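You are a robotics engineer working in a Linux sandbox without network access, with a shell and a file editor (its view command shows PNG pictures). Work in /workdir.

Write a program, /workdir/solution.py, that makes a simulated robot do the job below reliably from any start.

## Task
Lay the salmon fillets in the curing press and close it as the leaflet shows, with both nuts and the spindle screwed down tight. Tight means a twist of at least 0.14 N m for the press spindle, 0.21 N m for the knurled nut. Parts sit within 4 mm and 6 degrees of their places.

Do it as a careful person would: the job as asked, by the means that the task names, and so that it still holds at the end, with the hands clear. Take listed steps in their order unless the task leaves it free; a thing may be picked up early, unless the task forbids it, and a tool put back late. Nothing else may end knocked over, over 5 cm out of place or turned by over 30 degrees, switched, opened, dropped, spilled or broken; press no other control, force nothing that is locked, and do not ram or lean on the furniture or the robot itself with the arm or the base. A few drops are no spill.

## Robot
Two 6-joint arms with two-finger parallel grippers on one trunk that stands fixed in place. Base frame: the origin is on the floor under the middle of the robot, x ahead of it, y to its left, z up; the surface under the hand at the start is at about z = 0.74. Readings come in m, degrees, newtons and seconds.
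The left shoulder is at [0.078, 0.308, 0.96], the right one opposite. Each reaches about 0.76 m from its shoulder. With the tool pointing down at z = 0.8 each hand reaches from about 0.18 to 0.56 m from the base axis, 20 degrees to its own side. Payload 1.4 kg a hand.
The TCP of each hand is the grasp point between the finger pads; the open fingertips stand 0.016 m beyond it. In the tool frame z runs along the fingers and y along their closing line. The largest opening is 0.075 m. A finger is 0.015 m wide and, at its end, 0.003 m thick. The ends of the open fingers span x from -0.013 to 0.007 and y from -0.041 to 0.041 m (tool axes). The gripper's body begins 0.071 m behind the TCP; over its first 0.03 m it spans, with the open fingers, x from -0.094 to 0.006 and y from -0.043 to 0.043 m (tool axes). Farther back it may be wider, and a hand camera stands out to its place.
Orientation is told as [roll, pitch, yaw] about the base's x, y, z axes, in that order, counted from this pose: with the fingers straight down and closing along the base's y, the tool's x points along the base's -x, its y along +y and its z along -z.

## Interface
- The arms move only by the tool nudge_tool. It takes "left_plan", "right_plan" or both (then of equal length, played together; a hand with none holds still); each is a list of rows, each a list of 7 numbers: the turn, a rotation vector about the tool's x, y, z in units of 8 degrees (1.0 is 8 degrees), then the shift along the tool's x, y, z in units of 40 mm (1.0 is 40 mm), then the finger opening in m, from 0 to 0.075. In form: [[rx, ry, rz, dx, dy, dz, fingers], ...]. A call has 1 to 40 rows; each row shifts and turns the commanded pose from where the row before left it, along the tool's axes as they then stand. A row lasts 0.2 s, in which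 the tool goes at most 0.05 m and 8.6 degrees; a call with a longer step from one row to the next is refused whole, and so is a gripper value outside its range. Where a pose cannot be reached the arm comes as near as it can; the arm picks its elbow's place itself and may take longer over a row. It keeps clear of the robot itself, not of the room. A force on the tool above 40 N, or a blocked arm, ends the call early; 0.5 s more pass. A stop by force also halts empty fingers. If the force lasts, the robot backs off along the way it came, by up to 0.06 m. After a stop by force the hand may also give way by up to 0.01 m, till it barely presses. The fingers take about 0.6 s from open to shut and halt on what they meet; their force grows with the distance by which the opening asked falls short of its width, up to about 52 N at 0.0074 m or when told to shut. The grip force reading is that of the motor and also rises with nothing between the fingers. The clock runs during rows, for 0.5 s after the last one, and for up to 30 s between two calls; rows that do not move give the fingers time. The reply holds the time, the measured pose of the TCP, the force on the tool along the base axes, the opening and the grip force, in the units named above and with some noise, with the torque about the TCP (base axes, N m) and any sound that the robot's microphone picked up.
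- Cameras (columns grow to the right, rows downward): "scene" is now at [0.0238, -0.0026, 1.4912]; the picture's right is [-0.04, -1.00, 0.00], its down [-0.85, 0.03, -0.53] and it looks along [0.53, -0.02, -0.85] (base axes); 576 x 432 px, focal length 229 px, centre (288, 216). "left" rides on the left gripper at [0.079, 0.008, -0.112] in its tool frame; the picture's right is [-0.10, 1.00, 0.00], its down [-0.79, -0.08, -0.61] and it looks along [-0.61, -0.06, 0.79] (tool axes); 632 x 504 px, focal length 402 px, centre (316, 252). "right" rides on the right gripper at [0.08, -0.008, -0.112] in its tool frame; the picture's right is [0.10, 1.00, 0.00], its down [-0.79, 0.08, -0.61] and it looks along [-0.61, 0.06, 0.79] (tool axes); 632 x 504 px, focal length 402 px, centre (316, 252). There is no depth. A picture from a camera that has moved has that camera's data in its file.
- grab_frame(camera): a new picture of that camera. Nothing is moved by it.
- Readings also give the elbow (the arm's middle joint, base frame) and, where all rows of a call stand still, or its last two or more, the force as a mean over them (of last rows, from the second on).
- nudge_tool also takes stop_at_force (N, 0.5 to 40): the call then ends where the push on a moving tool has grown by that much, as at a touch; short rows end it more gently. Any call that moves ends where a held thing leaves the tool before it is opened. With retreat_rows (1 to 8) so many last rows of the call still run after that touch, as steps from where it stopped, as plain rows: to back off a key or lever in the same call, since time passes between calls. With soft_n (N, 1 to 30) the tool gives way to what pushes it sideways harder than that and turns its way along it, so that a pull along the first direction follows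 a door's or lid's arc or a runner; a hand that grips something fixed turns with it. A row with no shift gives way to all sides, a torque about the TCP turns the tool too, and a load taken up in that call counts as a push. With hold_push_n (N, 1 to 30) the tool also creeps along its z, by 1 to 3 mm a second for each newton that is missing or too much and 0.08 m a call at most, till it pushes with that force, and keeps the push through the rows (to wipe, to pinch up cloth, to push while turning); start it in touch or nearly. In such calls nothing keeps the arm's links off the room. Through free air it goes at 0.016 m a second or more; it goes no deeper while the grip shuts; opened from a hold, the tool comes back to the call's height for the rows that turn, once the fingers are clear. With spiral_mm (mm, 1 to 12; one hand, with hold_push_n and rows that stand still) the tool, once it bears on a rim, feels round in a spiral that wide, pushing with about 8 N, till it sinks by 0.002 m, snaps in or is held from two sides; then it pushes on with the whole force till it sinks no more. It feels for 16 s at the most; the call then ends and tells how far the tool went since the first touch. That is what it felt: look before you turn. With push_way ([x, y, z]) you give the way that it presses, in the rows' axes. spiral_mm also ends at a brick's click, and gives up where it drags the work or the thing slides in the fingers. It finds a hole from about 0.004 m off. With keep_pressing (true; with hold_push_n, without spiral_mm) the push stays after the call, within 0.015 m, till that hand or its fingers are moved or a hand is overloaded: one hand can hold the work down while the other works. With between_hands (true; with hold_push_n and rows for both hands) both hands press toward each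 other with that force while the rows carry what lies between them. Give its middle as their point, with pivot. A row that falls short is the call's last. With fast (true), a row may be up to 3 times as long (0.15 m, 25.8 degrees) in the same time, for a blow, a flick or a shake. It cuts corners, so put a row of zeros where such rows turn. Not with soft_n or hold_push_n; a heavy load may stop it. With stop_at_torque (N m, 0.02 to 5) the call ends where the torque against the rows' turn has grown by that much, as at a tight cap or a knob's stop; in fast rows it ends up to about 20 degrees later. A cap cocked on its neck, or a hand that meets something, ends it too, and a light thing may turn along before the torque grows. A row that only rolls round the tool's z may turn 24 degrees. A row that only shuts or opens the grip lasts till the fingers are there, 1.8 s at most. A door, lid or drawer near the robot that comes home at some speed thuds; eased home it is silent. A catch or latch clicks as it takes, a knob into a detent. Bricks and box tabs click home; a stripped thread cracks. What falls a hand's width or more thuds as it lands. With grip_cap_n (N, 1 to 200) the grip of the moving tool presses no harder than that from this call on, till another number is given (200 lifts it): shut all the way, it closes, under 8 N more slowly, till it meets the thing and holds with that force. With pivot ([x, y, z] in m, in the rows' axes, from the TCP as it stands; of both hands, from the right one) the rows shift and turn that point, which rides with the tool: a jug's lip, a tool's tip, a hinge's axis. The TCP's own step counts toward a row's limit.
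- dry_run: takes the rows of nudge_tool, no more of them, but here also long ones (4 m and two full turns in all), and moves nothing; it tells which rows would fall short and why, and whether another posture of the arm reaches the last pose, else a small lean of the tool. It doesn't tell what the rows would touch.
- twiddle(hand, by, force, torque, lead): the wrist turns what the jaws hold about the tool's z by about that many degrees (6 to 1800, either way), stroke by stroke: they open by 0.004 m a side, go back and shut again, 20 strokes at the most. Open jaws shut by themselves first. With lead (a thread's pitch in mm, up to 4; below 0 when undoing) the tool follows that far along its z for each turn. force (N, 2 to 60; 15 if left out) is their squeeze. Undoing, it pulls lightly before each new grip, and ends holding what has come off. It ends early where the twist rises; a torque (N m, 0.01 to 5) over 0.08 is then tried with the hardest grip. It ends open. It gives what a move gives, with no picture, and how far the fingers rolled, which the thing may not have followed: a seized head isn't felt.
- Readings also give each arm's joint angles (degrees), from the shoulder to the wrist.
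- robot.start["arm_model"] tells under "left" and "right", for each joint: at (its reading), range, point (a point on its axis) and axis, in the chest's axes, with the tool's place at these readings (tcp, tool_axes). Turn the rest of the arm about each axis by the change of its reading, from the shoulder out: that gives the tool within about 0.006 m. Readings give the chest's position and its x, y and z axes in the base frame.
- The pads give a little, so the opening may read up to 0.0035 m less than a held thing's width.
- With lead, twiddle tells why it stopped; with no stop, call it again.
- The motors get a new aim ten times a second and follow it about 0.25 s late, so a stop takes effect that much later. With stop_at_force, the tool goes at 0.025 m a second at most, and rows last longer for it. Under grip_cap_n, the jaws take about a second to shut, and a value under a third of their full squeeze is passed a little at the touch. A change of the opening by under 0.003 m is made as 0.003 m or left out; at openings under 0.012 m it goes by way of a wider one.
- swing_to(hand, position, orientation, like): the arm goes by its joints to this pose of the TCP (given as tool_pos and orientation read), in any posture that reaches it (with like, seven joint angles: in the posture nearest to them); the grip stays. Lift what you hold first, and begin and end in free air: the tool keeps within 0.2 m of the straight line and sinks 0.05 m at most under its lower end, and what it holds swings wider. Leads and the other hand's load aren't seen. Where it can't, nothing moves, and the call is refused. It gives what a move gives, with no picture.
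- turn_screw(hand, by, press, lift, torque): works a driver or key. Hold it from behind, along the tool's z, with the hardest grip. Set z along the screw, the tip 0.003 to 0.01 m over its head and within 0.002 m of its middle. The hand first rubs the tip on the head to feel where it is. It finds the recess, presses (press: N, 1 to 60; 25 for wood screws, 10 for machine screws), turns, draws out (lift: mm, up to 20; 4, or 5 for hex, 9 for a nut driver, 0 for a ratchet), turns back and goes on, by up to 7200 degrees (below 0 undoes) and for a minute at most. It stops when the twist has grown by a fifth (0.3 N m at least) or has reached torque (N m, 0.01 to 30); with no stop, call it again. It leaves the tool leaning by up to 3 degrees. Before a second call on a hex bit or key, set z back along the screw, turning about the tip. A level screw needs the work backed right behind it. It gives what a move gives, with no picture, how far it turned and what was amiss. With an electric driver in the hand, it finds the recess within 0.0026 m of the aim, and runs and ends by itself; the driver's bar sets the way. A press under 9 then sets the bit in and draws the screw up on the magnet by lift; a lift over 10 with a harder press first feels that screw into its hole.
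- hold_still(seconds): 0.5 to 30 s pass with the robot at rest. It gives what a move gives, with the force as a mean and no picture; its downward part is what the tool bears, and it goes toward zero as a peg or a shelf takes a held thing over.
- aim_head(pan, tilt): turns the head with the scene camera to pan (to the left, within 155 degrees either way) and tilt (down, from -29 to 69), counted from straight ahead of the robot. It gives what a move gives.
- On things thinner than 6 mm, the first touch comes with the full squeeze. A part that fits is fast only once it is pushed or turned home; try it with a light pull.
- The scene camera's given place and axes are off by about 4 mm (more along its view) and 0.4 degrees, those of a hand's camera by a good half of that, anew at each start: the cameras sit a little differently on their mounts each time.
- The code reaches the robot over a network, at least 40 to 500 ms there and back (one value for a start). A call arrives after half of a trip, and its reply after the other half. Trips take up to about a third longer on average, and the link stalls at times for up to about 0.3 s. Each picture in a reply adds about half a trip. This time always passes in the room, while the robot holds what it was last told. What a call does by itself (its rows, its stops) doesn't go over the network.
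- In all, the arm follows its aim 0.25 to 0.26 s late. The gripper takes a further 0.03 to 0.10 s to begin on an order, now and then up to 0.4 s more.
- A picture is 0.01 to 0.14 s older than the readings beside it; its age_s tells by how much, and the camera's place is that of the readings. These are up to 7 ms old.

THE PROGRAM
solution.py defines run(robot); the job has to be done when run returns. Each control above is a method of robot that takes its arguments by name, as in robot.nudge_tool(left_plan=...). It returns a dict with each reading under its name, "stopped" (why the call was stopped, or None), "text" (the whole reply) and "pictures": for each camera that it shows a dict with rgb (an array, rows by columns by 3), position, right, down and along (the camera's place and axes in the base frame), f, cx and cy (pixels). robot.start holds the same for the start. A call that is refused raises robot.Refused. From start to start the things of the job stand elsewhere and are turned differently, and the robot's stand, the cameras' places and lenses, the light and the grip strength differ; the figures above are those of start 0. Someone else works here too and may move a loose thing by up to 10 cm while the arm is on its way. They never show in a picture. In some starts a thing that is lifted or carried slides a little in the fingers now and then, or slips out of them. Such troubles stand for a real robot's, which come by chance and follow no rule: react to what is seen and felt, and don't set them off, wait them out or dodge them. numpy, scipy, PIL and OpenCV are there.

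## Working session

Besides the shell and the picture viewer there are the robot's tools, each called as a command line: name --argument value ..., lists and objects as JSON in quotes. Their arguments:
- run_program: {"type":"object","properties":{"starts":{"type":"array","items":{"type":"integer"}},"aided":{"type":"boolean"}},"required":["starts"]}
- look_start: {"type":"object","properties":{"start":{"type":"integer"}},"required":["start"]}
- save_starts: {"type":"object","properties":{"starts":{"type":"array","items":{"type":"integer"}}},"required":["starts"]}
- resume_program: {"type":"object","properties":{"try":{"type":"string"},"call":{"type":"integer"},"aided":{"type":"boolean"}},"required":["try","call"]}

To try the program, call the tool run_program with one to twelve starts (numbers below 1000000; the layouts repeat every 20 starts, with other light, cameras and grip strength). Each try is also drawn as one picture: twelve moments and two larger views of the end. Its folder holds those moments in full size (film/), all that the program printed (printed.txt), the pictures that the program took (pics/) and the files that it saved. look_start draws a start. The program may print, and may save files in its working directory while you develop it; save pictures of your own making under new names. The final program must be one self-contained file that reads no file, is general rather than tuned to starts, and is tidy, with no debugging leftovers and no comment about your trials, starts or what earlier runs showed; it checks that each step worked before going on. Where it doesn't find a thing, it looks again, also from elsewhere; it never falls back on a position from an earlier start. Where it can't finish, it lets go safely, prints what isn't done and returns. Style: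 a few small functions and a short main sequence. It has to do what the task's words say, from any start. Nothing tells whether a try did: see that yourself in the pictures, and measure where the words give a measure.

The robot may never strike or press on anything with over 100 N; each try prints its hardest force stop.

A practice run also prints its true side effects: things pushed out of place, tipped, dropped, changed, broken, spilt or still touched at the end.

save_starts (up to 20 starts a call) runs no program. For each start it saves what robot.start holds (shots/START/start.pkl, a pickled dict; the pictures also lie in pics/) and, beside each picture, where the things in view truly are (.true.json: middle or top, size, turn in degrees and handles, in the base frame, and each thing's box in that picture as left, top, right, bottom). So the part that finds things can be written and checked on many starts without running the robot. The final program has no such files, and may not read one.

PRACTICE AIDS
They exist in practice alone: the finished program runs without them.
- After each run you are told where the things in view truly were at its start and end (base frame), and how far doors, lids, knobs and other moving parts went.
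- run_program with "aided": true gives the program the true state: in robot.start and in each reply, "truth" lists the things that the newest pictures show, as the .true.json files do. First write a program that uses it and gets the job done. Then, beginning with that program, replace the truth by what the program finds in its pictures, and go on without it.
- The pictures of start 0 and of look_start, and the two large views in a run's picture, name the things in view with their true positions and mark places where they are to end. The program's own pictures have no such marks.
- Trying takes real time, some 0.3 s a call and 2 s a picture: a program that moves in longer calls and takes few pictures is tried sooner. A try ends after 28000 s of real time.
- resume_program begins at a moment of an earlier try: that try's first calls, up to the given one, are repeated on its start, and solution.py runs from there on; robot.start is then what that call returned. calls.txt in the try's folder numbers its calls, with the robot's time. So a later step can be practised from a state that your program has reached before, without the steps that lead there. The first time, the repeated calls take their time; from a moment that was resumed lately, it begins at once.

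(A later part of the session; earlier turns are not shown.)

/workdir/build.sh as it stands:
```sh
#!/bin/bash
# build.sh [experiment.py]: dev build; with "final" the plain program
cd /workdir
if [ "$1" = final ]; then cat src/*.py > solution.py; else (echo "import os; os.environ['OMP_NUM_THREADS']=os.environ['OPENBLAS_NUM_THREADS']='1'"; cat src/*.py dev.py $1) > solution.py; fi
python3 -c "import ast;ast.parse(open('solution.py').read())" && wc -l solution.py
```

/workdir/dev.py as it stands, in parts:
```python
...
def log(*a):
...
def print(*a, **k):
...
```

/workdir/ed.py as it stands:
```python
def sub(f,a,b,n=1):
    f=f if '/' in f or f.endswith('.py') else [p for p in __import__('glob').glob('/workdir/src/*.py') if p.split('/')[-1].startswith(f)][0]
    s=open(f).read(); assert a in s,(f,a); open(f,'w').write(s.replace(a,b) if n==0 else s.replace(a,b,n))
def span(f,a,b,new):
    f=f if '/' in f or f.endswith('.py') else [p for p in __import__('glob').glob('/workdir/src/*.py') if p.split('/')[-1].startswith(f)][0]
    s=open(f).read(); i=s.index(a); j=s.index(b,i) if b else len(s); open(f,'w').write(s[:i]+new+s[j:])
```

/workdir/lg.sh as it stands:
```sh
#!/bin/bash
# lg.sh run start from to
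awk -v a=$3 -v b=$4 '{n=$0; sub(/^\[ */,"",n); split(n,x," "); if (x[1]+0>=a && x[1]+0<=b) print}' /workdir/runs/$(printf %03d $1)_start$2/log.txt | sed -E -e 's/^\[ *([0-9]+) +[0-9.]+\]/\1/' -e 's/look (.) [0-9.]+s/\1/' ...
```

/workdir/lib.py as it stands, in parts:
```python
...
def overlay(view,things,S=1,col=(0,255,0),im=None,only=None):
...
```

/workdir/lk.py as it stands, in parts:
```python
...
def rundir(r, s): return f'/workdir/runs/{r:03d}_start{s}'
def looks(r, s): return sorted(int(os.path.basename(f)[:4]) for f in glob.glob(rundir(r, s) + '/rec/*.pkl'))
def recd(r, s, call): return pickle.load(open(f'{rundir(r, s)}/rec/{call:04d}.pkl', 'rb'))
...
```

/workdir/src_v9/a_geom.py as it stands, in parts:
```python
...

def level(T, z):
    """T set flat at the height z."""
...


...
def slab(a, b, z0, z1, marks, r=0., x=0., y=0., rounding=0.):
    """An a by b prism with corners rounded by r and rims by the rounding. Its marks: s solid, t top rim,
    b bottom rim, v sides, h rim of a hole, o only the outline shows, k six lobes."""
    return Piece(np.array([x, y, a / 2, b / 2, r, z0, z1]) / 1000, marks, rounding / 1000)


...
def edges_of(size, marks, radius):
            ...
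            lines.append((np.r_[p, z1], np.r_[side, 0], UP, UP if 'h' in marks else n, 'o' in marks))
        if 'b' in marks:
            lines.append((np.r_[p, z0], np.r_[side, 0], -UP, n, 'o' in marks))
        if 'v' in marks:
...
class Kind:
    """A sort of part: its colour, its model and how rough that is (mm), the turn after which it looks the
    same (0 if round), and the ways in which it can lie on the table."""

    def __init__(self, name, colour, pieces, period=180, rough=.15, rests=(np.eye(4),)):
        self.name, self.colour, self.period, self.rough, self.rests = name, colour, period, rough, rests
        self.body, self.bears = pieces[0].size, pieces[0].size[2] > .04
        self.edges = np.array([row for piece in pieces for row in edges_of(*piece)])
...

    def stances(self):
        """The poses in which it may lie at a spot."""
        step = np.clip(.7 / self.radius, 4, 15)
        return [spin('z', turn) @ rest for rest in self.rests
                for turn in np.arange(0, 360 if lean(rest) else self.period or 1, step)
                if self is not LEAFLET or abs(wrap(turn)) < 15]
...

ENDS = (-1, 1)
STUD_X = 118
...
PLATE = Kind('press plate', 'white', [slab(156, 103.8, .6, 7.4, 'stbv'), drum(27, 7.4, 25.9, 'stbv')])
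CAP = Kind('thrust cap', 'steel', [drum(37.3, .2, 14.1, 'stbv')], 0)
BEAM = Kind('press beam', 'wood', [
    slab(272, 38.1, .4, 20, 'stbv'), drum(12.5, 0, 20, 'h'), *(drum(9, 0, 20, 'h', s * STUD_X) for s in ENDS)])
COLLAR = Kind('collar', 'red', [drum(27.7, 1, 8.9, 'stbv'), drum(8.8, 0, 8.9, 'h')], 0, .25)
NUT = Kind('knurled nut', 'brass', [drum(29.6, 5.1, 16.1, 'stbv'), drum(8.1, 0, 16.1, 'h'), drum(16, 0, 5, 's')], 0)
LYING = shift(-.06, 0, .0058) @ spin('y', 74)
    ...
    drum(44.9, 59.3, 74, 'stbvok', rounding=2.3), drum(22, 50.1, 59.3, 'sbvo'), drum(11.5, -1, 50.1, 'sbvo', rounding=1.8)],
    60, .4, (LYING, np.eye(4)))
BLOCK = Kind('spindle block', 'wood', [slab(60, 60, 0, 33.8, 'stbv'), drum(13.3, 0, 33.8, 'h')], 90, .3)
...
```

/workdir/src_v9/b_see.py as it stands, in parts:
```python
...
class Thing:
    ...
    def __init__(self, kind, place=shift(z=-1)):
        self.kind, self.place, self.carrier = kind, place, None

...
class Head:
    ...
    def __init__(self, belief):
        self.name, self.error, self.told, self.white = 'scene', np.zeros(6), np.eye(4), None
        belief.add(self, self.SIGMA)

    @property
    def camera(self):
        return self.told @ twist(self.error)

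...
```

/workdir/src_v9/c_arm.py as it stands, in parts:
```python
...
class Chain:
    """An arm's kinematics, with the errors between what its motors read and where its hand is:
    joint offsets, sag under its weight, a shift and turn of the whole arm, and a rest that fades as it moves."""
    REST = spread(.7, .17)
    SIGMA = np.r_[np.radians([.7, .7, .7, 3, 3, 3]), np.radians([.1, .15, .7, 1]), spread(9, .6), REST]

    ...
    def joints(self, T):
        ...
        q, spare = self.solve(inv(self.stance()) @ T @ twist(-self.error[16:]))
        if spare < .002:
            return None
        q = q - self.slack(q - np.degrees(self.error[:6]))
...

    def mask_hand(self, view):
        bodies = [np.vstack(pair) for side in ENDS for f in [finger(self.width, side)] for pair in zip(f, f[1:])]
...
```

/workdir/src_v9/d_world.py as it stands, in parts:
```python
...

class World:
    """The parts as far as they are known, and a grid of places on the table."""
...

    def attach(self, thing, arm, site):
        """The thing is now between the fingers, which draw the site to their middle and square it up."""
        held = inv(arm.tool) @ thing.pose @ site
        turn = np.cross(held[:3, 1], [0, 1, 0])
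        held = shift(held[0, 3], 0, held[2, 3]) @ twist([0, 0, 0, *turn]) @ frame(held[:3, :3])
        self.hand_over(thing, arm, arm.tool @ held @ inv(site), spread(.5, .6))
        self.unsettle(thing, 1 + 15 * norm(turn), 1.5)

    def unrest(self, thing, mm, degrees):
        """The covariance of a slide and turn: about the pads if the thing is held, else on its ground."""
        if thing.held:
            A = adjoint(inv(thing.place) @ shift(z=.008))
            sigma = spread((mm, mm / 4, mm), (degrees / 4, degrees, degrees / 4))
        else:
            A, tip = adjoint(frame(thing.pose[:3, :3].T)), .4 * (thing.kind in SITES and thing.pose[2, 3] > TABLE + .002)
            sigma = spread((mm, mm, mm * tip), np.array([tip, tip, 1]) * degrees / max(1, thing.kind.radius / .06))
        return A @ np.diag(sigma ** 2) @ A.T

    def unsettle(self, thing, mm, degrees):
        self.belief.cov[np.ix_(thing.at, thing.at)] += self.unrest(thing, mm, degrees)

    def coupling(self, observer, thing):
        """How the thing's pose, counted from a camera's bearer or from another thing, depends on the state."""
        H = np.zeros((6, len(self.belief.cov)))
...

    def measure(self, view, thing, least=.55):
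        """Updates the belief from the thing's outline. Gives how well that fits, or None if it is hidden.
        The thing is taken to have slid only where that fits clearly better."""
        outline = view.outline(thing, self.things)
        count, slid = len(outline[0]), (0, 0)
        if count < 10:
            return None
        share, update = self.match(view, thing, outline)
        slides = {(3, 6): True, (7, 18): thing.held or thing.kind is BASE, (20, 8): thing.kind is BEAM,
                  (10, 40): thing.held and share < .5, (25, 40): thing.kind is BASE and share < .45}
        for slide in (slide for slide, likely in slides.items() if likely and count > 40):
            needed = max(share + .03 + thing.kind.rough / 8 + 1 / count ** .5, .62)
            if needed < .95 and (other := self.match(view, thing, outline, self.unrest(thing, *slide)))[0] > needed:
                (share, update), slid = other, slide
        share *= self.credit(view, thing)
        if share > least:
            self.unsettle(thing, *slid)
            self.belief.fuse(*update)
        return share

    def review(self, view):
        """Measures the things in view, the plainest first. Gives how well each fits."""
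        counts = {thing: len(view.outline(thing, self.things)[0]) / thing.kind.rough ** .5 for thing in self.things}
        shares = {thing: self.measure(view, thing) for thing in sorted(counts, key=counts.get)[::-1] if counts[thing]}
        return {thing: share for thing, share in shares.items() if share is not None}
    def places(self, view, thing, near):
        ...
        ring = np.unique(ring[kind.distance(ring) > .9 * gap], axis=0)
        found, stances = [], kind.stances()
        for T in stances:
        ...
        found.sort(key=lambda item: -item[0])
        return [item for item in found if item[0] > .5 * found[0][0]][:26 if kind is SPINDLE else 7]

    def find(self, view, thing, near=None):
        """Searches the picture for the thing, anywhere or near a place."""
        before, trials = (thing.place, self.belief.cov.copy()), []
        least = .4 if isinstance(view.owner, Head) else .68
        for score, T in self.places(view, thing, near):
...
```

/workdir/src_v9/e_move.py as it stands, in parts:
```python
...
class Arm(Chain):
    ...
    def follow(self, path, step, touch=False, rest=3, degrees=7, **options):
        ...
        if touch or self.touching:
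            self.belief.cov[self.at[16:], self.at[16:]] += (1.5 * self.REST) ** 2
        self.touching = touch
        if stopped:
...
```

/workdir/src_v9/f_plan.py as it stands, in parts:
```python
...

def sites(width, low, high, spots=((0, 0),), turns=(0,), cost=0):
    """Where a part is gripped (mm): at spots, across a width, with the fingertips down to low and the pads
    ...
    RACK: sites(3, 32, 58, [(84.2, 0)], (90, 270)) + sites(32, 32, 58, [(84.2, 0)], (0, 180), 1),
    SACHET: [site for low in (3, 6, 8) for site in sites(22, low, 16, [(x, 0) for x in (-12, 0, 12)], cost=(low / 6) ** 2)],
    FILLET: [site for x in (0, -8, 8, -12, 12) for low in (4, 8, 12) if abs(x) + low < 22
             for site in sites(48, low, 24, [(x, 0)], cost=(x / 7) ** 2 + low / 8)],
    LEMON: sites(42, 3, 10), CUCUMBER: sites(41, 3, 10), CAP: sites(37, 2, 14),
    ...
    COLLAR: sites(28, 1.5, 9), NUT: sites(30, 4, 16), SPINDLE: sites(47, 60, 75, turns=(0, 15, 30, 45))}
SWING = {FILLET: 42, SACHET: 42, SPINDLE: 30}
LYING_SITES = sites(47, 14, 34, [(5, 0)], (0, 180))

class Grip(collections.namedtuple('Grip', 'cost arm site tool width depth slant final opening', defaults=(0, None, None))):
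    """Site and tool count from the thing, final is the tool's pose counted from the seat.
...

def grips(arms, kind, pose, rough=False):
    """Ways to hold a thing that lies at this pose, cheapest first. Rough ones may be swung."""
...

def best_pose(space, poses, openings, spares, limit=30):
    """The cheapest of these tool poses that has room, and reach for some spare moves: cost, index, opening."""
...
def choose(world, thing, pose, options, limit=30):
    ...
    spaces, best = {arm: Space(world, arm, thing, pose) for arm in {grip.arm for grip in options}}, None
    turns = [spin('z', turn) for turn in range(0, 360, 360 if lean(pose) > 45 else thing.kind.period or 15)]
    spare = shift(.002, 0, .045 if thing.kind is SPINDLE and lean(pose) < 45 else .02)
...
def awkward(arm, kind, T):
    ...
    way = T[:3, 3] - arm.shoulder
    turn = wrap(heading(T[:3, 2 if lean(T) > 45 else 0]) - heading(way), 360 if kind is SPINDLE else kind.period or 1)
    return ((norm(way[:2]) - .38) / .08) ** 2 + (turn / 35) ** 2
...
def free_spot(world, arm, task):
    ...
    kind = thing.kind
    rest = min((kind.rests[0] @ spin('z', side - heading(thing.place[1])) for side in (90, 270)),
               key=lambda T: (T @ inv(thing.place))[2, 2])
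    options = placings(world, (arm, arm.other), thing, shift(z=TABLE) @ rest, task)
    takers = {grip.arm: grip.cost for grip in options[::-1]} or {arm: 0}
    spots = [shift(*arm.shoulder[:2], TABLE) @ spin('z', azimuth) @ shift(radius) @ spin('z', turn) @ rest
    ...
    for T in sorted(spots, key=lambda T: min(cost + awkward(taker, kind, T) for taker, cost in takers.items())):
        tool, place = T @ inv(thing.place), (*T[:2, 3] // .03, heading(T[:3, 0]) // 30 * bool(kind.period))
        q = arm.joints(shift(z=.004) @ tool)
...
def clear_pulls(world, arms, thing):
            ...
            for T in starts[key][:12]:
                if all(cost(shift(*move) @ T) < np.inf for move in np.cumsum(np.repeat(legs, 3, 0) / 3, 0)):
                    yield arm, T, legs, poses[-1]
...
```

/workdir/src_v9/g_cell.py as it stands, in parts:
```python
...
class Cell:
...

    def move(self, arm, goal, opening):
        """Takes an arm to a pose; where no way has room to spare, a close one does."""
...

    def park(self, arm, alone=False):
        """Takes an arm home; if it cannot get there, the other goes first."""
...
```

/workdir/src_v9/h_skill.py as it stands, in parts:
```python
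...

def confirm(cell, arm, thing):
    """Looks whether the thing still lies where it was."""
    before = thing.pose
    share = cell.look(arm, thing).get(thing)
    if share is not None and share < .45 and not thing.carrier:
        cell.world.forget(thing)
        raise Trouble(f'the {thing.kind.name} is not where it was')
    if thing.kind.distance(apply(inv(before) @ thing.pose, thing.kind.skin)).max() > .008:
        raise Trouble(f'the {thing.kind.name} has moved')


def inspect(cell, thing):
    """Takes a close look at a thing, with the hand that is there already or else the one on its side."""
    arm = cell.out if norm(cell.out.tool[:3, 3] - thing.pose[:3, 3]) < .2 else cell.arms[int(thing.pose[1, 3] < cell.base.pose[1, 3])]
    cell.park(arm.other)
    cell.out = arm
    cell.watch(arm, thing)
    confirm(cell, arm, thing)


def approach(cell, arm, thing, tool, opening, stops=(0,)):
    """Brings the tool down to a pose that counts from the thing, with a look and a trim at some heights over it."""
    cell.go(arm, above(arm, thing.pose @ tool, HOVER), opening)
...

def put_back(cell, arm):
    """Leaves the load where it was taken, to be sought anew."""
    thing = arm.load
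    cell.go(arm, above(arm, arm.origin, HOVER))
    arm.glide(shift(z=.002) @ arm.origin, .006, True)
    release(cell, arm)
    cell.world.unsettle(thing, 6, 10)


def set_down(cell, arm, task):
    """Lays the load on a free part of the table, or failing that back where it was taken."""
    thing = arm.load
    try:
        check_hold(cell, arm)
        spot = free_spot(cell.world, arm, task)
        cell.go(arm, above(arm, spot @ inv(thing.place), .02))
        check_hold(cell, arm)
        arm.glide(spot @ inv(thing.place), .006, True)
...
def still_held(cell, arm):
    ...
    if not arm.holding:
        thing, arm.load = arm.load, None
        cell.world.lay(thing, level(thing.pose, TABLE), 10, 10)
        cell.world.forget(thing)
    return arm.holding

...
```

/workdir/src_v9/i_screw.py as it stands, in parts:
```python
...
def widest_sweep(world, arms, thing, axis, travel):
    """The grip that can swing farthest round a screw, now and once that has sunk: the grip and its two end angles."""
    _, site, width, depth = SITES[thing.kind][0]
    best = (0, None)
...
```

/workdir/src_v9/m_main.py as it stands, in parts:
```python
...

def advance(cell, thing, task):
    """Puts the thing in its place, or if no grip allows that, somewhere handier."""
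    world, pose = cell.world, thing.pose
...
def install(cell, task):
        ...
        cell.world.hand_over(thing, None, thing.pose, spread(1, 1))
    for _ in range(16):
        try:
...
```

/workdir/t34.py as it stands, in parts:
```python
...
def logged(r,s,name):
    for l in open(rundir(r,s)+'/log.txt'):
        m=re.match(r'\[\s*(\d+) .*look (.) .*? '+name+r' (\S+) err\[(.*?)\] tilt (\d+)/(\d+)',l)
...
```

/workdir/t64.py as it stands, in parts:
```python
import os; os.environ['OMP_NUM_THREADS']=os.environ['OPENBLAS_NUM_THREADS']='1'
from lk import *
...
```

```bash
cd /workdir && cat > e5.py <<'E'
from ed import *
# --- geometry
sub('a_', '''def level(T, z):''', '''def sideways(T):
    return abs(T[2, 2]) < .7


def bearing(T):
    return heading(T[:3, 2 if sideways(T) else 0])


def level(T, z):''')
sub('a_', '''b bottom rim, v sides, h rim of a hole, o only''', '''b bottom rim, v sides, h rim of a hole, u of one underneath, o only''')
sub('a_', '''        if 'b' in marks:
            lines.append((np.r_[p, z0], np.r_[side, 0], -UP, n, 'o' in marks))''', '''        if 'b' in marks or 'u' in marks:
            lines.append((np.r_[p, z0], np.r_[side, 0], -UP, -UP if 'u' in marks else n, 'o' in marks))''')
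sub('a_', '''and the ways in which it can lie on the table."""

    def __init__(self, name, colour, pieces, period=180, rough=.15, rests=(np.eye(4),)):
        self.name, self.colour, self.period, self.rough, self.rests = name, colour, period, rough, rests
''', '''the ways in which it is laid on the table, and those in which a fall may leave it."""

    def __init__(self, name, colour, pieces, period=180, rough=.15, rests=(np.eye(4),), tumbles=()):
        self.name, self.colour, self.period, self.rough = name, colour, period, rough
        self.rests, self.tumbles = rests, tumbles
''')
sub('a_', '''    def stances(self):''', '''    def stances(self, fallen):''')
sub('a_', '''for rest in self.rests
                for turn in np.arange(0, 360 if lean(rest) else''', '''for rest in self.rests + self.tumbles * fallen
                for turn in np.arange(0, 360 if sideways(rest) else''')
sub('a_', '''ENDS = (-1, 1)''', '''def on_rim(diameter, height):
    return shift(-height / 2000, 0, diameter / 2000) @ spin('y', 90)


def on_head(height):
    return shift(z=height / 1000) @ spin('y', 180)


ENDS = (-1, 1)''')
sub('a_', '''[drum(37.3, .2, 14.1, 'stbv')], 0)''', '''[drum(37.3, .2, 14.1, 'stbv'), drum(29, .2, 8.4, 'u')], 0,
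           tumbles=(on_rim(37.3, 14), on_head(14.1)))''')
sub('a_', '''drum(8.8, 0, 8.9, 'h')], 0, .25)''', '''drum(8.8, 0, 8.9, 'hu')], 0, .25, tumbles=(on_rim(27.7, 9),))''')
sub('a_', '''drum(8.1, 0, 16.1, 'h'), drum(16, 0, 5, 's')], 0)''', '''drum(8.1, 0, 16.1, 'hu'), drum(16, 0, 5.1, 'sbv')], 0,
           tumbles=(on_rim(29.6, 21), on_head(16.1)))''')
sub('a_', '''(LYING, np.eye(4)))''', '''(LYING, np.eye(4)), (on_head(74),))''')
# --- arm model
sub('c_', '''a shift and turn of the whole arm, and a rest that fades as it moves."""''', '''a shift and turn of the whole arm, and a rest that fades as it moves.
    The shift mostly makes up for what the wrist's offset does to the fingertips of a hand that points down."""''')
sub('c_', '''np.radians([.7, .7, .7, 3, 3, 3]), np.radians([.1, .15, .7, 1]), spread(9, .6), REST]''', '''np.radians([.7, .7, .7, 4, 3, 3.5]), np.radians([.1, .15, .7, 1]), spread(5, .6), REST]''')
sub('c_', '''        belief.add(self, self.SIGMA)
''', '''        belief.add(self, self.SIGMA)
        link = np.diag(self.SIGMA)
        link[10:13, 3] = self.SIGMA[3] * np.array([.23, 0, -.06])
        belief.cov[np.ix_(self.at, self.at)] = link @ link.T
''')
sub('c_', '''        if spare < .002:
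''', '''        if spare < .002 or spare < .05 and self.solve(T)[1] < .001:
''')
# --- world
sub('b_', '''XX''', '''XX''') if 0 else None
sub('a_', '''self.kind, self.place, self.carrier = kind, place, None''', '''self.kind, self.place, self.carrier, self.fallen = kind, place, None, False''')
span('d_', '''    def attach(''', '''    def unsettle(''', '''    def attach(self, thing, arm, site):
        """The thing is now between the fingers, which draw the site to their middle and mostly square it up."""
        held = inv(arm.tool) @ thing.pose @ site
        turn = np.r_[0, 0, 0, np.cross(held[:3, 1], [0, 1, 0])]
        middle = shift(held[0, 3], 0, held[2, 3])
        self.hand_over(thing, arm, arm.tool @ middle @ twist(turn) @ frame(held[:3, :3]) @ inv(site), spread(.5, .6))
        self.unsettle(thing, 1 + 15 * norm(turn), 5 if thing.kind is SPINDLE else 1.5)
        askew = .6 * adjoint(inv(thing.place) @ middle) @ turn
        self.belief.cov[np.ix_(thing.at, thing.at)] += np.outer(askew, askew)
        self.belief.widen(thing, spread(0, (0, 0, 15 * (thing.kind is SPINDLE))))

    def unrest(self, thing, mm, degrees):
        """The covariance of a slide and turn: about the pads if the thing is held, else on its ground."""
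        if thing.held:
            A, rock = adjoint(inv(thing.place) @ shift(z=.008)), .8 if thing.kind is SPINDLE else .25
            sigma = spread((mm, mm / 4, mm), np.array([rock, 1, rock]) * degrees)
        else:
            A = adjoint(frame(thing.pose[:3, :3].T, UP * thing.kind.body[5:].mean() * sideways(thing.pose)))
            tip = .4 * (thing.kind in SITES and apply(thing.pose, thing.kind.skin)[:, 2].min() > TABLE + .002)
            sigma = spread((mm, mm, mm * tip), np.array([tip, tip, 1]) * degrees / max(1, thing.kind.radius / .06))
        return A @ np.diag(sigma ** 2) @ A.T

''')
span('d_', '''    def measure(''', '''    def review(''', '''    def measure(self, view, thing, least=.55):
        """Updates the belief from the thing's outline. Gives how well that fits, or None if it is hidden.
        The thing, or the camera, is taken to have slid only where that fits clearly better."""
        outline, place = view.outline(thing, self.things), thing.place
        count, moved, slid = len(outline[0]), place, (0, 0)
        if count < 10:
            return None
        share, update = self.match(view, thing, outline)
        needed = max(share + .03 + thing.kind.rough / 8 + 1 / count ** .5, .62)
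        for along, *slide in slides(thing, share):
            thing.place = place @ shift(along)
            if needed < .95 and len((outline := view.outline(thing, self.things))[0]) > max(40, .7 * count):
                if (other := self.match(view, thing, outline, self.unrest(thing, *slide)))[0] > needed:
                    (share, update), moved, slid, needed = other, thing.place, slide, other[0] + .05
        thing.place = moved
        share *= self.credit(view, thing)
        if share > least:
            self.unsettle(thing, *slid)
            if slid[0] and not thing.held:
                view.owner.shake(3)
            self.belief.fuse(*update)
        return share

''')
sub('d_', '''class World:''', '''def slides(thing, share):
    """How a thing that fits badly may have moved: by a step along itself, give or take some mm and degrees."""
    likely = {(0, 3, 6): True, (0, 7, 18): thing.held or thing.kind in (BASE, SPINDLE), (0, 20, 8): thing.kind is BEAM,
              (0, 10, 40): thing.held and share < .5, (0, 25, 40): thing.kind is BASE and share < .45}
    loose_beam = thing.kind is BEAM and (thing.held or not thing.carrier)
    likely.update({(end * step, 5, 2): loose_beam for step in np.arange(.014, .08, .014) for end in ENDS})
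    return [slide for slide in likely if likely[slide]]


class World:''')
sub('c_', '''    def mask_hand(''', '''    def shake(self, times):
        """Adds to the doubt of where the hand is just now."""
        self.belief.cov[self.at[16:], self.at[16:]] += (times * self.REST) ** 2

    def mask_hand(''')
sub('e_', '''            self.belief.cov[self.at[16:], self.at[16:]] += (1.5 * self.REST) ** 2
''', '''            self.shake(1.5)
''')
sub('d_', '''kind.stances()''', '''kind.stances(thing.fallen)''')
sub('d_', '''[:26 if kind is SPINDLE else 7]''', '''[:26 if kind is SPINDLE or thing.fallen else 7]''')
sub('d_', '''    def find(self, view, thing, near=None):
        """Searches the picture for the thing, anywhere or near a place."""''', '''    def find(self, view, thing, near=None, least=0):
        """Searches the picture for a good fit of the thing, anywhere or near a place."""''')
sub('d_', '''least = .4 if isinstance(view.owner, Head) else .68''', '''least = max(least, .4 if isinstance(view.owner, Head) else .68)''')
# --- grips
span('f_', '''def sites(''', '''HOVER =''', '''def sites(width, low, high, spots=((0, 0),), turns=(0,), cost=0, swing=0, origin=np.eye(4)):
    """Where a part is gripped (mm): at spots, across a width, with the fingertips down to low and the pads
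    touching up to high. At turn 0 the fingers close along y; in a rough grip they may come askew by the swing."""
    return [(cost + (x / 60) ** 2 * (len(spots) > 1), origin @ shift(x / 1000, y / 1000, (low + high) / 2000) @ spin('z', turn),
             width / 1000, (high - low) / 1000, swing) for x, y in spots for turn in turns]


''')
sub('f_', '''[site for low in (3, 6, 8) for site in sites(22, low, 16, [(x, 0) for x in (-12, 0, 12)], cost=(low / 6) ** 2)],''', '''[site for low in (3, 6, 8)
             for site in sites(22, low, 16, [(x, 0) for x in (-12, 0, 12)], cost=(low / 6) ** 2, swing=42)],''')
sub('f_', '''cost=(x / 7) ** 2 + low / 8)],''', '''cost=(x / 7) ** 2 + low / 8, swing=42)],''')
span('f_', '''SWING = {''', '''class Grip(''', '''# The same for parts on their side or head, counted from the ground under them.
SIDE_SITES = {kind: sites(width, low, low + 14, [(0, 0)], (0, 180))
              for kind, width, low in ((CAP, 37, 11), (COLLAR, 28, 7), (NUT, 30, 8))}
SIDE_SITES[SPINDLE] = sites(47, 14, 34, [(5, 0)], (0, 180))
HEAD_SITES = {CAP: sites(37, 2, 14), NUT: sites(30, 1.5, 11), SPINDLE: sites(11.5, 48, 64, turns=(0, 15, 30, 45))}
# To fetch a spindle that lies far off, its shaft and the faces of its knob will do.
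KNOB = LYING @ shift(z=.0666) @ spin('y', -90)
FETCH_SITES = [site for x, low, cost in ((-30, 7, 0), (-40, 5, 1), (-48, 3, 3))
               for site in sites(11.5, low, low + 11, [(x, 0)], (0, 180), cost, 42)]
FETCH_SITES += [site for side in ENDS for y, low in ((14, 6), (9, 11))
                for site in sites(15, low, low + 8, [(0, side * y)], (-90 * side,), 2, 42, KNOB)]


''')
span('f_', '''def grips(''', '''def best_pose(''', '''def way_down(kind, pose, tool):
    """How a thing that is taken from this pose, with the tool's pose counted from it, is best laid on the table:
    how often it then still has to be turned over, and its pose there."""
    rests, hand, turns = (kind.rests[0], *kind.tumbles), hand_spheres(.03), np.array([spin('z', a) for a in range(0, 360, 5)])
    for needed, rest in enumerate(rests[:1 + np.argmin([abs(lean(rest) - lean(pose)) for rest in rests])]):
        ups = (rest @ turns @ tool)[:, 2]
        T = rest @ turns[np.argmin(abs(ups[:, 1]) + ups[:, 2]) * sideways(rest)]
        if (apply(T @ tool, hand[:, :3])[:, 2] - hand[:, 3] - .6 * hand[:, 4]).min() > -.002:
            break
    return needed, T


def grips(arms, kind, pose, rough=False):
    """Ways to hold a thing that lies at this pose, cheapest first. Rough ones serve to fetch it or to turn it over."""
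    ground, places, tilts, found = np.eye(4), SITES[kind], TILTS, []
    rest = min(kind.rests + kind.tumbles, key=lambda rest: abs(lean(rest) - lean(pose)))
    tumbled = lean(rest) > lean(kind.rests[0])
    if sideways(rest):
        ground = inv(rest @ spin('z', 180 - heading(pose[2])))
        places = SIDE_SITES[kind] + FETCH_SITES * (rough and kind is SPINDLE)
    elif tumbled:
        ground, places = inv(rest), HEAD_SITES[kind]
    if lean(rest):
        tilts += (62, 65) + (-38, -42, -45, -50, -58) * tumbled
    for (cost, site, width, depth, most), tilt, swing in itertools.product(places, tilts, (0, -15, 15, -30, 30, -42, 42)):
        if abs(swing) <= most * rough:
            tool = ground @ site @ grip_at(depth, tilt, swing)
            cost += (tilt / 45) ** 2 + (tilt < 0) + (swing / 15) ** 2 + (rough and tumbled and 8 * way_down(kind, pose, tool)[0])
            found += [Grip(cost, arm, ground @ site, tool, width, depth, .0004 * abs(swing)) for arm in arms]
    return sorted(found, key=lambda grip: grip.cost)


''')
sub('f_', '''range(0, 360, 360 if lean(pose) > 45 else''', '''range(0, 360, 360 if sideways(pose) else''')
sub('f_', '''wrap(heading(T[:3, 2 if lean(T) > 45 else 0]) - heading(way)''', '''wrap(bearing(T) - heading(way)''')
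span('f_', '''    rest = min((kind.rests[0] @''', '''    takers =''', '''    needed, rest = way_down(kind, thing.pose, inv(thing.place))
    arms = arm, arm.other
    options = grips(arms, kind, rest, True) if needed else placings(world, arms, thing, shift(z=TABLE) @ rest, task)
''')
sub('f_', '''heading(T[:3, 0]) // 30 * bool(kind.period))''', '''bearing(T) // 30 * (kind.period > 0 or sideways(T)))''')
sub('f_', '''                if all(cost(shift(*move) @ T) < np.inf for''', '''                if all(cost(shift(*move) @ T) < cost(T) + 2 for''')
sub('i_', '''_, site, width, depth = SITES[thing.kind][0]''', '''_, site, width, depth, _ = SITES[thing.kind][0]''')
# --- cell and skills
span('g_', '''    def move(''', '''    def park(''', '''    def move(self, arm, goal, opening, least=.2):
        """Takes an arm to a pose; where no way has room to spare, one with the least margin does."""
        for margin, bend in itertools.product(sorted({1, .2, least})[::-1], ((0, 0, 0), (-25, 0, 25), (-25, 20, 5), (-20, 0, 0))):
            with contextlib.suppress(Trouble):
                legs = route(self.world, arm, goal, opening, margin, bend)
                break
        else:
            arm.failed += [q for q in [arm.joints(goal)] if q is not None]
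            raise Trouble(f'the {arm.name} arm has no clear way')
        arm.travel(legs, opening)

''') if 0 else None
span('h_', '''def confirm(''', '''def approach(''', '''def confirm(cell, arm, thing):
    """Looks whether the thing still lies where it was. Gives how well it fits."""
    before = thing.pose
    share = cell.look(arm, thing).get(thing, 1)
    if share < .45 and not thing.carrier:
        cell.world.forget(thing)
        raise Trouble(f'the {thing.kind.name} is not where it was')
    if thing.kind.distance(apply(inv(before) @ thing.pose, thing.kind.skin)).max() > .008:
        raise Trouble(f'the {thing.kind.name} has moved')
    return share


def inspect(cell, thing):
    """Takes a close look at a thing, with the hand that is there already or else the one on its side."""
    arm = cell.out if norm(cell.out.tool[:3, 3] - thing.pose[:3, 3]) < .2 else cell.arms[int(thing.pose[1, 3] < cell.base.pose[1, 3])]
    cell.park(arm.other)
    cell.out = arm
    cell.watch(arm, thing)
    return confirm(cell, arm, thing)


''')
span('h_', '''def put_back(''', '''def set_down(''', '''def put_back(cell, arm):
    """Leaves the load where it was taken, to be sought anew. It goes down the way that it came up."""
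    thing = arm.load
    for height in (HOVER, .1, .2, .3):
        with contextlib.suppress(Trouble):
            cell.go(arm, above(arm, arm.origin, height))
            break
    else:
        raise Trouble(f'the {arm.name} arm has no clear way')
    arm.follow((climb(arm, arm.origin, arm.tool[2, 3]) or [arm.q])[::-1], .01)
    with contextlib.suppress(Trouble):
        arm.glide(shift(z=.002) @ arm.origin, .006, True)
    release(cell, arm)
    cell.world.unsettle(thing, 6, 10)


''')
sub('h_', '''        thing, arm.load = arm.load, None
        cell.world.lay(thing, level(thing.pose, TABLE), 10, 10)
''', '''        thing, arm.load = arm.load, None
        thing.fallen = True
        cell.world.lay(thing, level(thing.pose, TABLE), 10, 10)
''')
sub('h_', '''        cell.world.forget(thing)
        raise Trouble(f'the {thing.kind.name} is not where it was')''', '''        cell.world.forget(thing)
        thing.fallen = True
        raise Trouble(f'the {thing.kind.name} is not where it was')''')
sub('m_', '''range(16)''', '''range(36)''')
sub('m_', '''            inspect(cell, thing)
''', '''            share = inspect(cell, thing)
''')
sub('m_', '''            advance(cell, thing, task)
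        except''', '''            if thing.fallen or share < .8 and thing.pose[2, 3] < TABLE + .02:
                cell.world.find(cell.last, thing, thing.pose[:3, 3], share - .05 if thing.fallen else share + .08)
            advance(cell, thing, task)
        except''')
E
python3 e5.py && ./build.sh x0.py && cat mock.py | head -60
```

```text
Traceback (most recent call last):
  File "/workdir/e5.py", line 60, in <module>
    sub('a_', '''self.kind, self.place, self.carrier = kind, place, None''', '''self.kind, self.place, self.carrier, self.fallen = kind, place, None, False''')
    ~~~^^^^^^^^^^^^^^^^^^^^^^^^^^^^^^^^^^^^^^^^^^^^^^^^^^^^^^^^^^^^^^^^^^^^^^^^^^^^^^^^^^^^^^^^^^^^^^^^^^^^^^^^^^^^^^^^^^^^^^^^^^^^^^^^^^^^^^^^^^^^^^^^^^^^^^^^
  File "/workdir/ed.py", line 3, in sub
    s=open(f).read(); assert a in s,(f,a); open(f,'w').write(s.replace(a,b) if n==0 else s.replace(a,b,n))
                             ^^^^^^
AssertionError: ('/workdir/src/a_geom.py', 'self.kind, self.place, self.carrier = kind, place, None')
```

```bash
cd /workdir && cp src_v9/* src/ && sed -i "s/^sub('a_', '''self.kind, self.place, self.carrier = kind/sub('b_', '''self.kind, self.place, self.carrier = kind/" e5.py && python3 e5.py && ./build.sh x0.py && cat mock.py | head -60
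```

```text
2225 solution.py
"""smoke test: solution.py (dev build) on an ideal robot with blind looks"""
import sys, os, pickle, copyreg, numpy as np
os.makedirs('/tmp/mock_start%s' % sys.argv[1], exist_ok=True)
src = open('/workdir/solution.py').read(); exec(compile(src, 'solution.py', 'exec'))
def kind_named(n): return KINDS[n]
R = pickle.load(open('/workdir/surv.pkl', 'rb')); w, V, C, T = R[int(sys.argv[2]) if len(sys.argv) > 2 else 2]
os.chdir('/tmp/mock_start%s' % sys.argv[1]); open('log.txt', 'w')
class Fake:
    Refused = KeyError
    def __init__(s):
        s.T = {n: hand_pose((.22, .48 * k, 1.03), 48 * k, 10) for n, k in (('left', 1), ('right', -1))}; s.w = dict(left=OPEN, right=OPEN); s.t = 0; s.start = s.reply()
    def reply(s):
        r = dict(time=s.t, stopped=None, text='', pictures={n: dict(C[n].sample, position=(s.T[n] @ MOUNTS[n])[:3, 3], right=(s.T[n] @ MOUNTS[n])[:3, 0], down=(s.T[n] @ MOUNTS[n])[:3, 1], along=(s.T[n] @ MOUNTS[n])[:3, 2]) for n in s.T})
        for n, T in s.T.items():
            r.update({n + '_tool_pos': T[:3, 3], n + '_orientation': Rotation.from_matrix((T @ DOWNWARD)[:3, :3]).as_euler('xyz', degrees=True), n + '_width': s.w[n], n + '_force': [0, 0, 0], n + '_wrist_torque': [0, 0, .3 * (s.t % 100 < 20)]})
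        return r
    def nudge_tool(s, **k):
        for n in s.T:
            for row in k.get(n + '_plan', []):
                assert norm(row[:3]) * 8 < 8.6 and norm(row[3:6]) * .04 < .05 and 0 <= row[6] <= .075, row
                s.T[n] = s.T[n] @ twist(np.r_[np.array(row[3:6]) * .04, np.radians(np.array(row[:3]) * 8)]); s.t += .2
                s.w[n] = row[6] or GW[0]
        s.t += .6; return s.reply()
    def grab_frame(s, camera): return s.reply()
    def hold_still(s, seconds): return s.reply()
def survey(cell):
    pool = list(w.things)
    for t in cell.stock:
        o = next((o for o in pool if o.kind.name == t.kind.name), None)
        if o: pool.remove(o); cell.world.lay(t, o.place, 1, 1); cell.world.things.append(t)
    cell.world.grid = w.grid; cell.world.rim = cv2.convexHull(np.float32(w.grid[:, :2]))
Cell.survey = survey; Arm.PLAY = Arm.PLAY * 0
World.review = lambda s, view: {t: .9 for t in s.things}
def find(s, view, thing, near=None): s.things += [thing] * (thing not in s.things); return True
World.find = find
GW = [.03]; _t2, _w2 = take, widest_sweep
def take(cell, thing, grip): GW[0] = grip.width; return _t2(cell, thing, grip)
def widest_sweep(*a): r = _w2(*a); GW[0] = r[0].width; return r
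cv2.imwrite = lambda *a: 0
run(Fake())
```

```bash
cd /workdir && sed -i 's/def find(s, view, thing, near=None):/def find(s, view, thing, near=None, least=0):/' mock.py && cat > t70.py <<'E'
import os; os.environ['OMP_NUM_THREADS']=os.environ['OPENBLAS_NUM_THREADS']='1'
from lk import *
from multiprocessing import Pool
def job(s):
    out=[]; L=open(rundir(30,s)+'/log.txt',errors='ignore').read().split('\n')
    for i,l in enumerate(L):
        if ' TAKE ' in l and l.split('TAKE ')[1].split()[0] in ('nut','cap','collar','spindl'):
            c=int(l[1:].split()[0]); c=max(x for x in looks(30,s) if x<=c)
            cell,arm,v,R=load(30,s,c,'post'); t=cell.stock[R['sought']]; a=t.pose; sh=cell.world.measure(v,t); t.fallen=True; t0=time.time()
            f=cell.world.find(v,t,t.pose[:3,3],(sh or 1)-.05); t.fallen=False
            out.append(f'{t.kind.name[-3:]}{sh or 0:.2f}'+('' if f else '-')+(f'!!{c} {lean(t.pose):.0f}' if abs(lean(t.pose)-lean(a))>20 else '')+(f'!{c} d{norm((t.pose-a)[:3,3])*1000:.0f}' if norm((t.pose-a)[:3,3])>.004 else ''))
    n=0
    for l in L:
        if ' look ' in l and ' beam ' in l:
            c=int(l[1:].split()[0]); R=recd(30,s,c)
            if R['shares'].get(6,1)>.9: continue
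            cell,arm,v,R=load(30,s,c,'post'); t=cell.stock[6]; a=t.pose; sh=cell.world.measure(v,t); d=(inv(a)@t.pose)[0,3]*1000; n+=1
            if abs(d)>6: out.append(f'[{c} {R["shares"][6]:.2f}>{sh:.2f} {d:.0f}]')
    return s,n,out
for s,n,o in Pool(2).imap(job,(5,6,7,10,11,12,13,14,16,17,18,19)): print(s,n,*o[:24])
E
time python3 t70.py
```

```text
5 8 cap0.93- lar1.00 lar0.95 nut0.99 nut0.99 dle0.80
6 19 cap0.79- lar1.00 lar0.96 nut1.00 nut0.99 dle0.97- dle0.86 dle0.84- dle0.78- dle0.88- dle0.84!1178 d17 [512 0.72>0.95 -37] [514 0.50>0.85 -39] [516 0.53>0.72 -38]
7 12 cap0.89 lar1.00 lar0.98 nut1.00 nut0.99 dle0.90!875 d5 dle0.90-
10 6 cap0.94- lar0.99 lar0.98 nut1.00 nut1.00 nut1.00 dle0.98-
11 15 cap0.88 lar1.00 lar0.96 lar0.99 nut1.00 nut1.00 dle0.88!1108 d126 dle0.46!!1127 179!1127 d98 dle0.37!!1185 180!1185 d84
12 9 cap0.78- lar1.00 lar0.98 nut0.99 nut0.98 dle0.55-
13 137 cap0.94- [491 0.76>0.96 -37] [493 0.79>0.91 -39] [495 0.73>0.89 -39] [503 0.66>0.91 -35] [507 0.70>0.89 -35] [509 0.71>0.89 -35] [510 0.76>0.88 -39] [515 0.70>0.85 -35] [516 0.73>0.90 -39] [518 0.74>0.85 -36] [519 0.68>0.90 -39] [521 0.70>0.82 -35] [522 0.72>0.92 -38] [528 0.78>0.90 -36] [529 0.75>0.92 -40] [533 0.65>0.85 -29] [534 0.68>0.91 -39] [536 0.73>0.87 -37] [537 0.76>0.93 -39] [541 0.67>0.92 -40] [543 0.68>0.87 -36] [544 0.69>0.92 -40] [547 0.67>0.89 -37]
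14 30 cap0.77 lar0.99 lar0.97 lar1.00 nut0.99 nut0.96 dle0.79 dle0.94- [459 0.70>0.92 -48] [461 0.65>0.88 -50] [463 0.72>0.88 -48] [470 0.68>0.81 -48] [474 0.75>0.82 -50] [477 0.68>0.88 -50] [480 0.62>0.87 -52] [486 0.67>0.82 -49] [487 0.66>0.89 -51] [490 0.61>0.88 -51] [496 0.67>0.91 -51] [499 0.68>0.89 -51] [501 0.68>0.84 -50] [502 0.67>0.88 -52] [505 0.69>0.93 -52] [508 0.67>0.95 -52]
16 5 cap0.86 lar0.99 lar0.98 nut1.00 nut1.00 dle0.84 dle0.87-
17 18 cap0.86 lar1.00 lar0.99 nut1.00 nut0.95 dle0.91- dle0.95 dle0.79-
18 6 cap0.90 cap0.91 lar0.99 lar0.99 nut0.99 nut0.98 dle0.88 dle0.91 dle0.14- dle0.51- dle0.62!1150 d95 dle0.60!1165 d97 dle0.48- dle0.46- dle0.43- [540 0.66>0.80 -29]
19 5 cap0.95 lar1.00 lar1.00 nut0.99 nut0.99 dle0.76 dle1.00!1051 d5 [524 0.82>0.97 -13] [527 0.78>0.95 -14]
real	4m24.478s
user	7m28.278s
sys	0m0.976s
```

```bash
cd /workdir && ./lg.sh 30 6 512 512; ./lg.sh 30 14 461 461; ./lg.sh 30 19 524 524; ./lg.sh 30 18 540 540;  ./lg.sh 30 6 1178 1178; ./lg.sh 30 11 1100 1108 | grep -v trim; cat > t71.py <<'E'
from lk import *
ims=[]
for s,c in ((6,1178),(11,1108),(11,1127),(12,0)):
    if not c: c=[int(l[1:].split()[0]) for l in open(rundir(30,s)+'/log.txt',errors='ignore') if 'TAKE spindl' in l][0]
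    cell,arm,v,R=load(30,s,c,'post'); t=cell.stock[18]; im=overlay(v,cell.world.things,2,(0,0,255),only=[t]); u=v.project(apply(t.pose,[0,0,.05])).astype(int)*2
    t.fallen=True; cell.world.find(v,t,t.pose[:3,3]); im=overlay(v,cell.world.things,2,(0,255,0),im,only=[t])
    im=np.pad(im,((150,150),(150,150),(0,0))); ims.append(im[u[1]:u[1]+300,u[0]:u[0]+300])
mont(ims,cols=4)
E
python3 t71.py
```

```text
512 r w74.7 beam 0.72 err[20 33 -0] tilt 1/0 | low: fillet0.3
512 TAKE beam [599.5 -165.2 739.9] right cost 6.2 tilt 54 swing 0 open 60 at [-75 0 11]
461 r w60.1 beam 0.65 err[42 27 -0] tilt 0/0
524 r w0.0 beam 0.82 err[5 14 -0] tilt 0/0 | low: collar0.3
540 l w75.0 beam 0.66 err[-186 -56 -0] tilt 0/0 | low: fillet0.3
540 PULL beam [404.7 -33.4 740.1] left catch [399.9 85 777.1] q [36.4 25.9 128.3 -8.5 103.7 22.2] legs [-43.3 25 ] [-50 0] 4s
1178 r w75.0 spindl 0.64 err[-6 8 0] tilt 74/74 | low: fillet0.2
1178 TAKE spindl [315.8 -70.5 746.1] right cost 0.0 tilt 0 swing -0 open 69 at [0.8 -0.3 67.5]
1101 l w43.6 nut 0.95 off [0.1 -0.3 -6.3] turn -0.1 lean 0.1
1103 SNAP tight
1104 view r spindl dist 0.28 az -163 el 37 2s
1106 r w74.9 spindl 1.00 err[-4 -3 -1] tilt 75/74
1106 PRINT press spindle: the press spindle has moved
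1106 view r spindl dist 0.22 az -173 el 25 2s
1108 r w74.9 spindl 1.16 err[-4 -2 -0] tilt 75/74
1108 TAKE spindl [493.8 -537.5 746.1] right cost 0.7 tilt 10 swing 0 open 69 at [0.1 0 67.7]
```

View /workdir/pics/a.png

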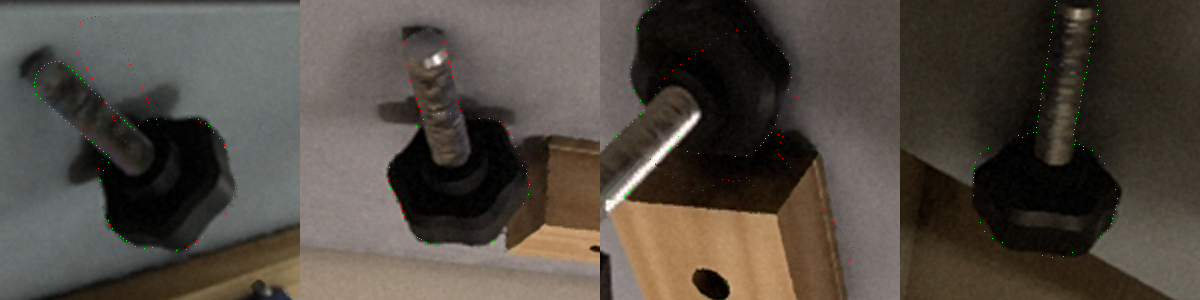

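```bash
cd /workdir && cat > t72.py <<'E'
from lk import *
cell,arm,v,R=load(30,11,1108,'post'); t=cell.stock[18]; w=cell.world; t.fallen=True; print(bearing(t.pose)); a=apply(t.pose,[0,0,.066]); o=[]
for score,T in w.places(v,t,t.pose[:3,3]):
    w.lay(t,T,4,5); ol=v.outline(t,w.things); sh,_=w.match(v,t,ol)
    o.append(f'{lean(T):.0f} b{bearing(T):.0f} d{norm(apply(T,[0,0,.066])-a)*1000:.0f} {score:.2f} {sh:.2f} n{len(ol[0])} {(score+1.5*sh-1)*len(ol[0])**.5:.1f}'+'C'*int(w.clashes(t)))
print(' | '.join(o))
E
python3 t72.py
```

```text
20.88748477504863
74 b176 d5 0.75 0.79 n40 5.9 | 74 b-134 d16 0.75 0.49 n40 3.1 | 74 b35 d2 0.74 0.39 n79 2.9 | 74 b-141 d16 0.73 0.48 n37 2.7 | 74 b-177 d13 0.73 0.74 n37 5.2 | 74 b-170 d13 0.73 0.78 n36 5.4 | 74 b162 d13 0.73 0.56 n48 3.9 | 74 b169 d5 0.73 0.78 n40 5.6 | 74 b21 d11 0.72 0.66 n71 6.0 | 74 b155 d12 0.72 0.39 n55 2.3 | 74 b-162 d5 0.72 0.79 n36 5.4 | 74 b141 d12 0.71 0.35 n68 2.0 | 74 b-148 d13 0.71 0.56 n39 3.4 | 74 b148 d16 0.70 0.38 n62 2.2 | 74 b-14 d26 0.70 0.30 n83 1.3 | 74 b-155 d13 0.70 0.61 n38 3.7 | 74 b28 d2 0.69 0.62 n76 5.4 | 74 b7 d10 0.69 0.42 n72 2.7 | 74 b-127 d7 0.69 0.52 n39 2.9 | 74 b0 d19 0.68 0.26 n78 0.7 | 74 b-0 d19 0.68 0.24 n79 0.4 | 74 b134 d16 0.68 0.21 n82 -0.0 | 74 b-120 d16 0.67 0.57 n49 3.6 | 74 b14 d6 0.66 0.54 n76 4.2 | 74 b49 d10 0.66 0.27 n87 0.6 | 74 b42 d2 0.65 0.36 n85 1.7
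```

```bash
cd /workdir && python3 - <<'E'
from ed import *
sub('f_','''    if lean(rest):
        tilts += (62, 65) + (-38, -42, -45, -50, -58) * tumbled
''','''    if lean(rest):
        tilts += (62, 65, -38, -42, -45, -50, -58) if tumbled else (62, 65)
''')
E
time python3 t73.py 2>&1 | tail -22
```

```text
6 spindl None 0 r0.71: pull | pull | r c8 w12 t54 s30 o46 >74 | PUT r c0 w47 t0 s0 o69 4s
16 spindl None 0 r0.68: l c5 w15 t58 s-0 o22 >74 | PUT r c0 w47 t0 s-0 o60 3s
17 spindl None 0 r0.73: r c5 w15 t58 s0 o37 >74 | PUT l c0 w47 t10 s0 o69 3s
18 spindl None 0 r0.74: r c5 w15 t62 s-15 o43 >74 | PUT l c0 w47 t10 s0 o69 3s
13 spindl None 0 r0.65: r c4 w15 t50 s-15 o43 >74 | PUT r c0 w47 t0 s-0 o69 2s
4 spindl None 0 r0.63: r c1 w12 t45 s0 o34 >74 | PUT r c0 w47 t-0 s0 o69 2s
8 spindl None 0 r0.61: r c1 w12 t38 s-0 o34 >74 | PUT r c0 w47 t-0 s0 o69 2s
14 spindl None 0 r0.63: r c3 w15 t38 s0 o37 >74 | PUT r c0 w47 t10 s0 o69 2s
3 spindl None 0 r0.56: r c2 w12 t38 s-15 o40 >74 | PUT r c0 w47 t10 s0 o69 3s
11 spindl 0 0 r0.49: r c2 w12 t65 s0 o34 >74 | PUT r c0 w47 t-0 s0 o69 3s
10 spindl 0 0 r0.45: r c2 w12 t65 s0 o34 >74 | PUT r c0 w47 t-0 s-0 o69 2s
7 spindl 0 0 r0.63: r c2 w12 t65 s-0 o34 >74 | PUT r c0 w47 t0 s0 o69 2s
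5 nut 0 0 r0.56: r c8 w30 t30 s0 o52 >90 | PUT r c0 w30 t-0 s0 o52 2s
7 nut 0 90 r0.35: PUT r c1 w30 t-0 s0 o52 0s
10 nut 0 180 r0.39: r c2 w30 t50 s0 o52 >0 | PUT r c0 w30 t20 s-0 o43 3s
12 nut 0 250 r0.42: r c2 w30 t50 s0 o52 >0 | PUT r c1 w30 t30 s-0 o43 3s
5 nut 1 0 r0.57: r c10 w30 t45 s-0 o43 >90 | PUT r c1 w30 t-0 s-0 o52 2s
14 nut 1 0 r0.62: r c11 w30 t45 s-0 o43 >90 | PUT r c1 w30 t-15 s-0 o52 3s
5 cap 1 0 r0.70: pull | r c10 w37 t50 s-0 o50 >90 | PUT r c1 w37 t-15 s0 o59 3s
7 collar 0 30 r0.47: l c8 w28 t10 s0 o50 >90 | r c8 w28 t-0 s0 o50 >90 | r c8 w28 t-0 s0 o50 >90 | r c8 w28 t-0 s0 o50 >90 | r c8 w28 t-0 s0 o50 >90 10s
real	0m33.787s
user	0m58.256s
sys	0m0.082s
```

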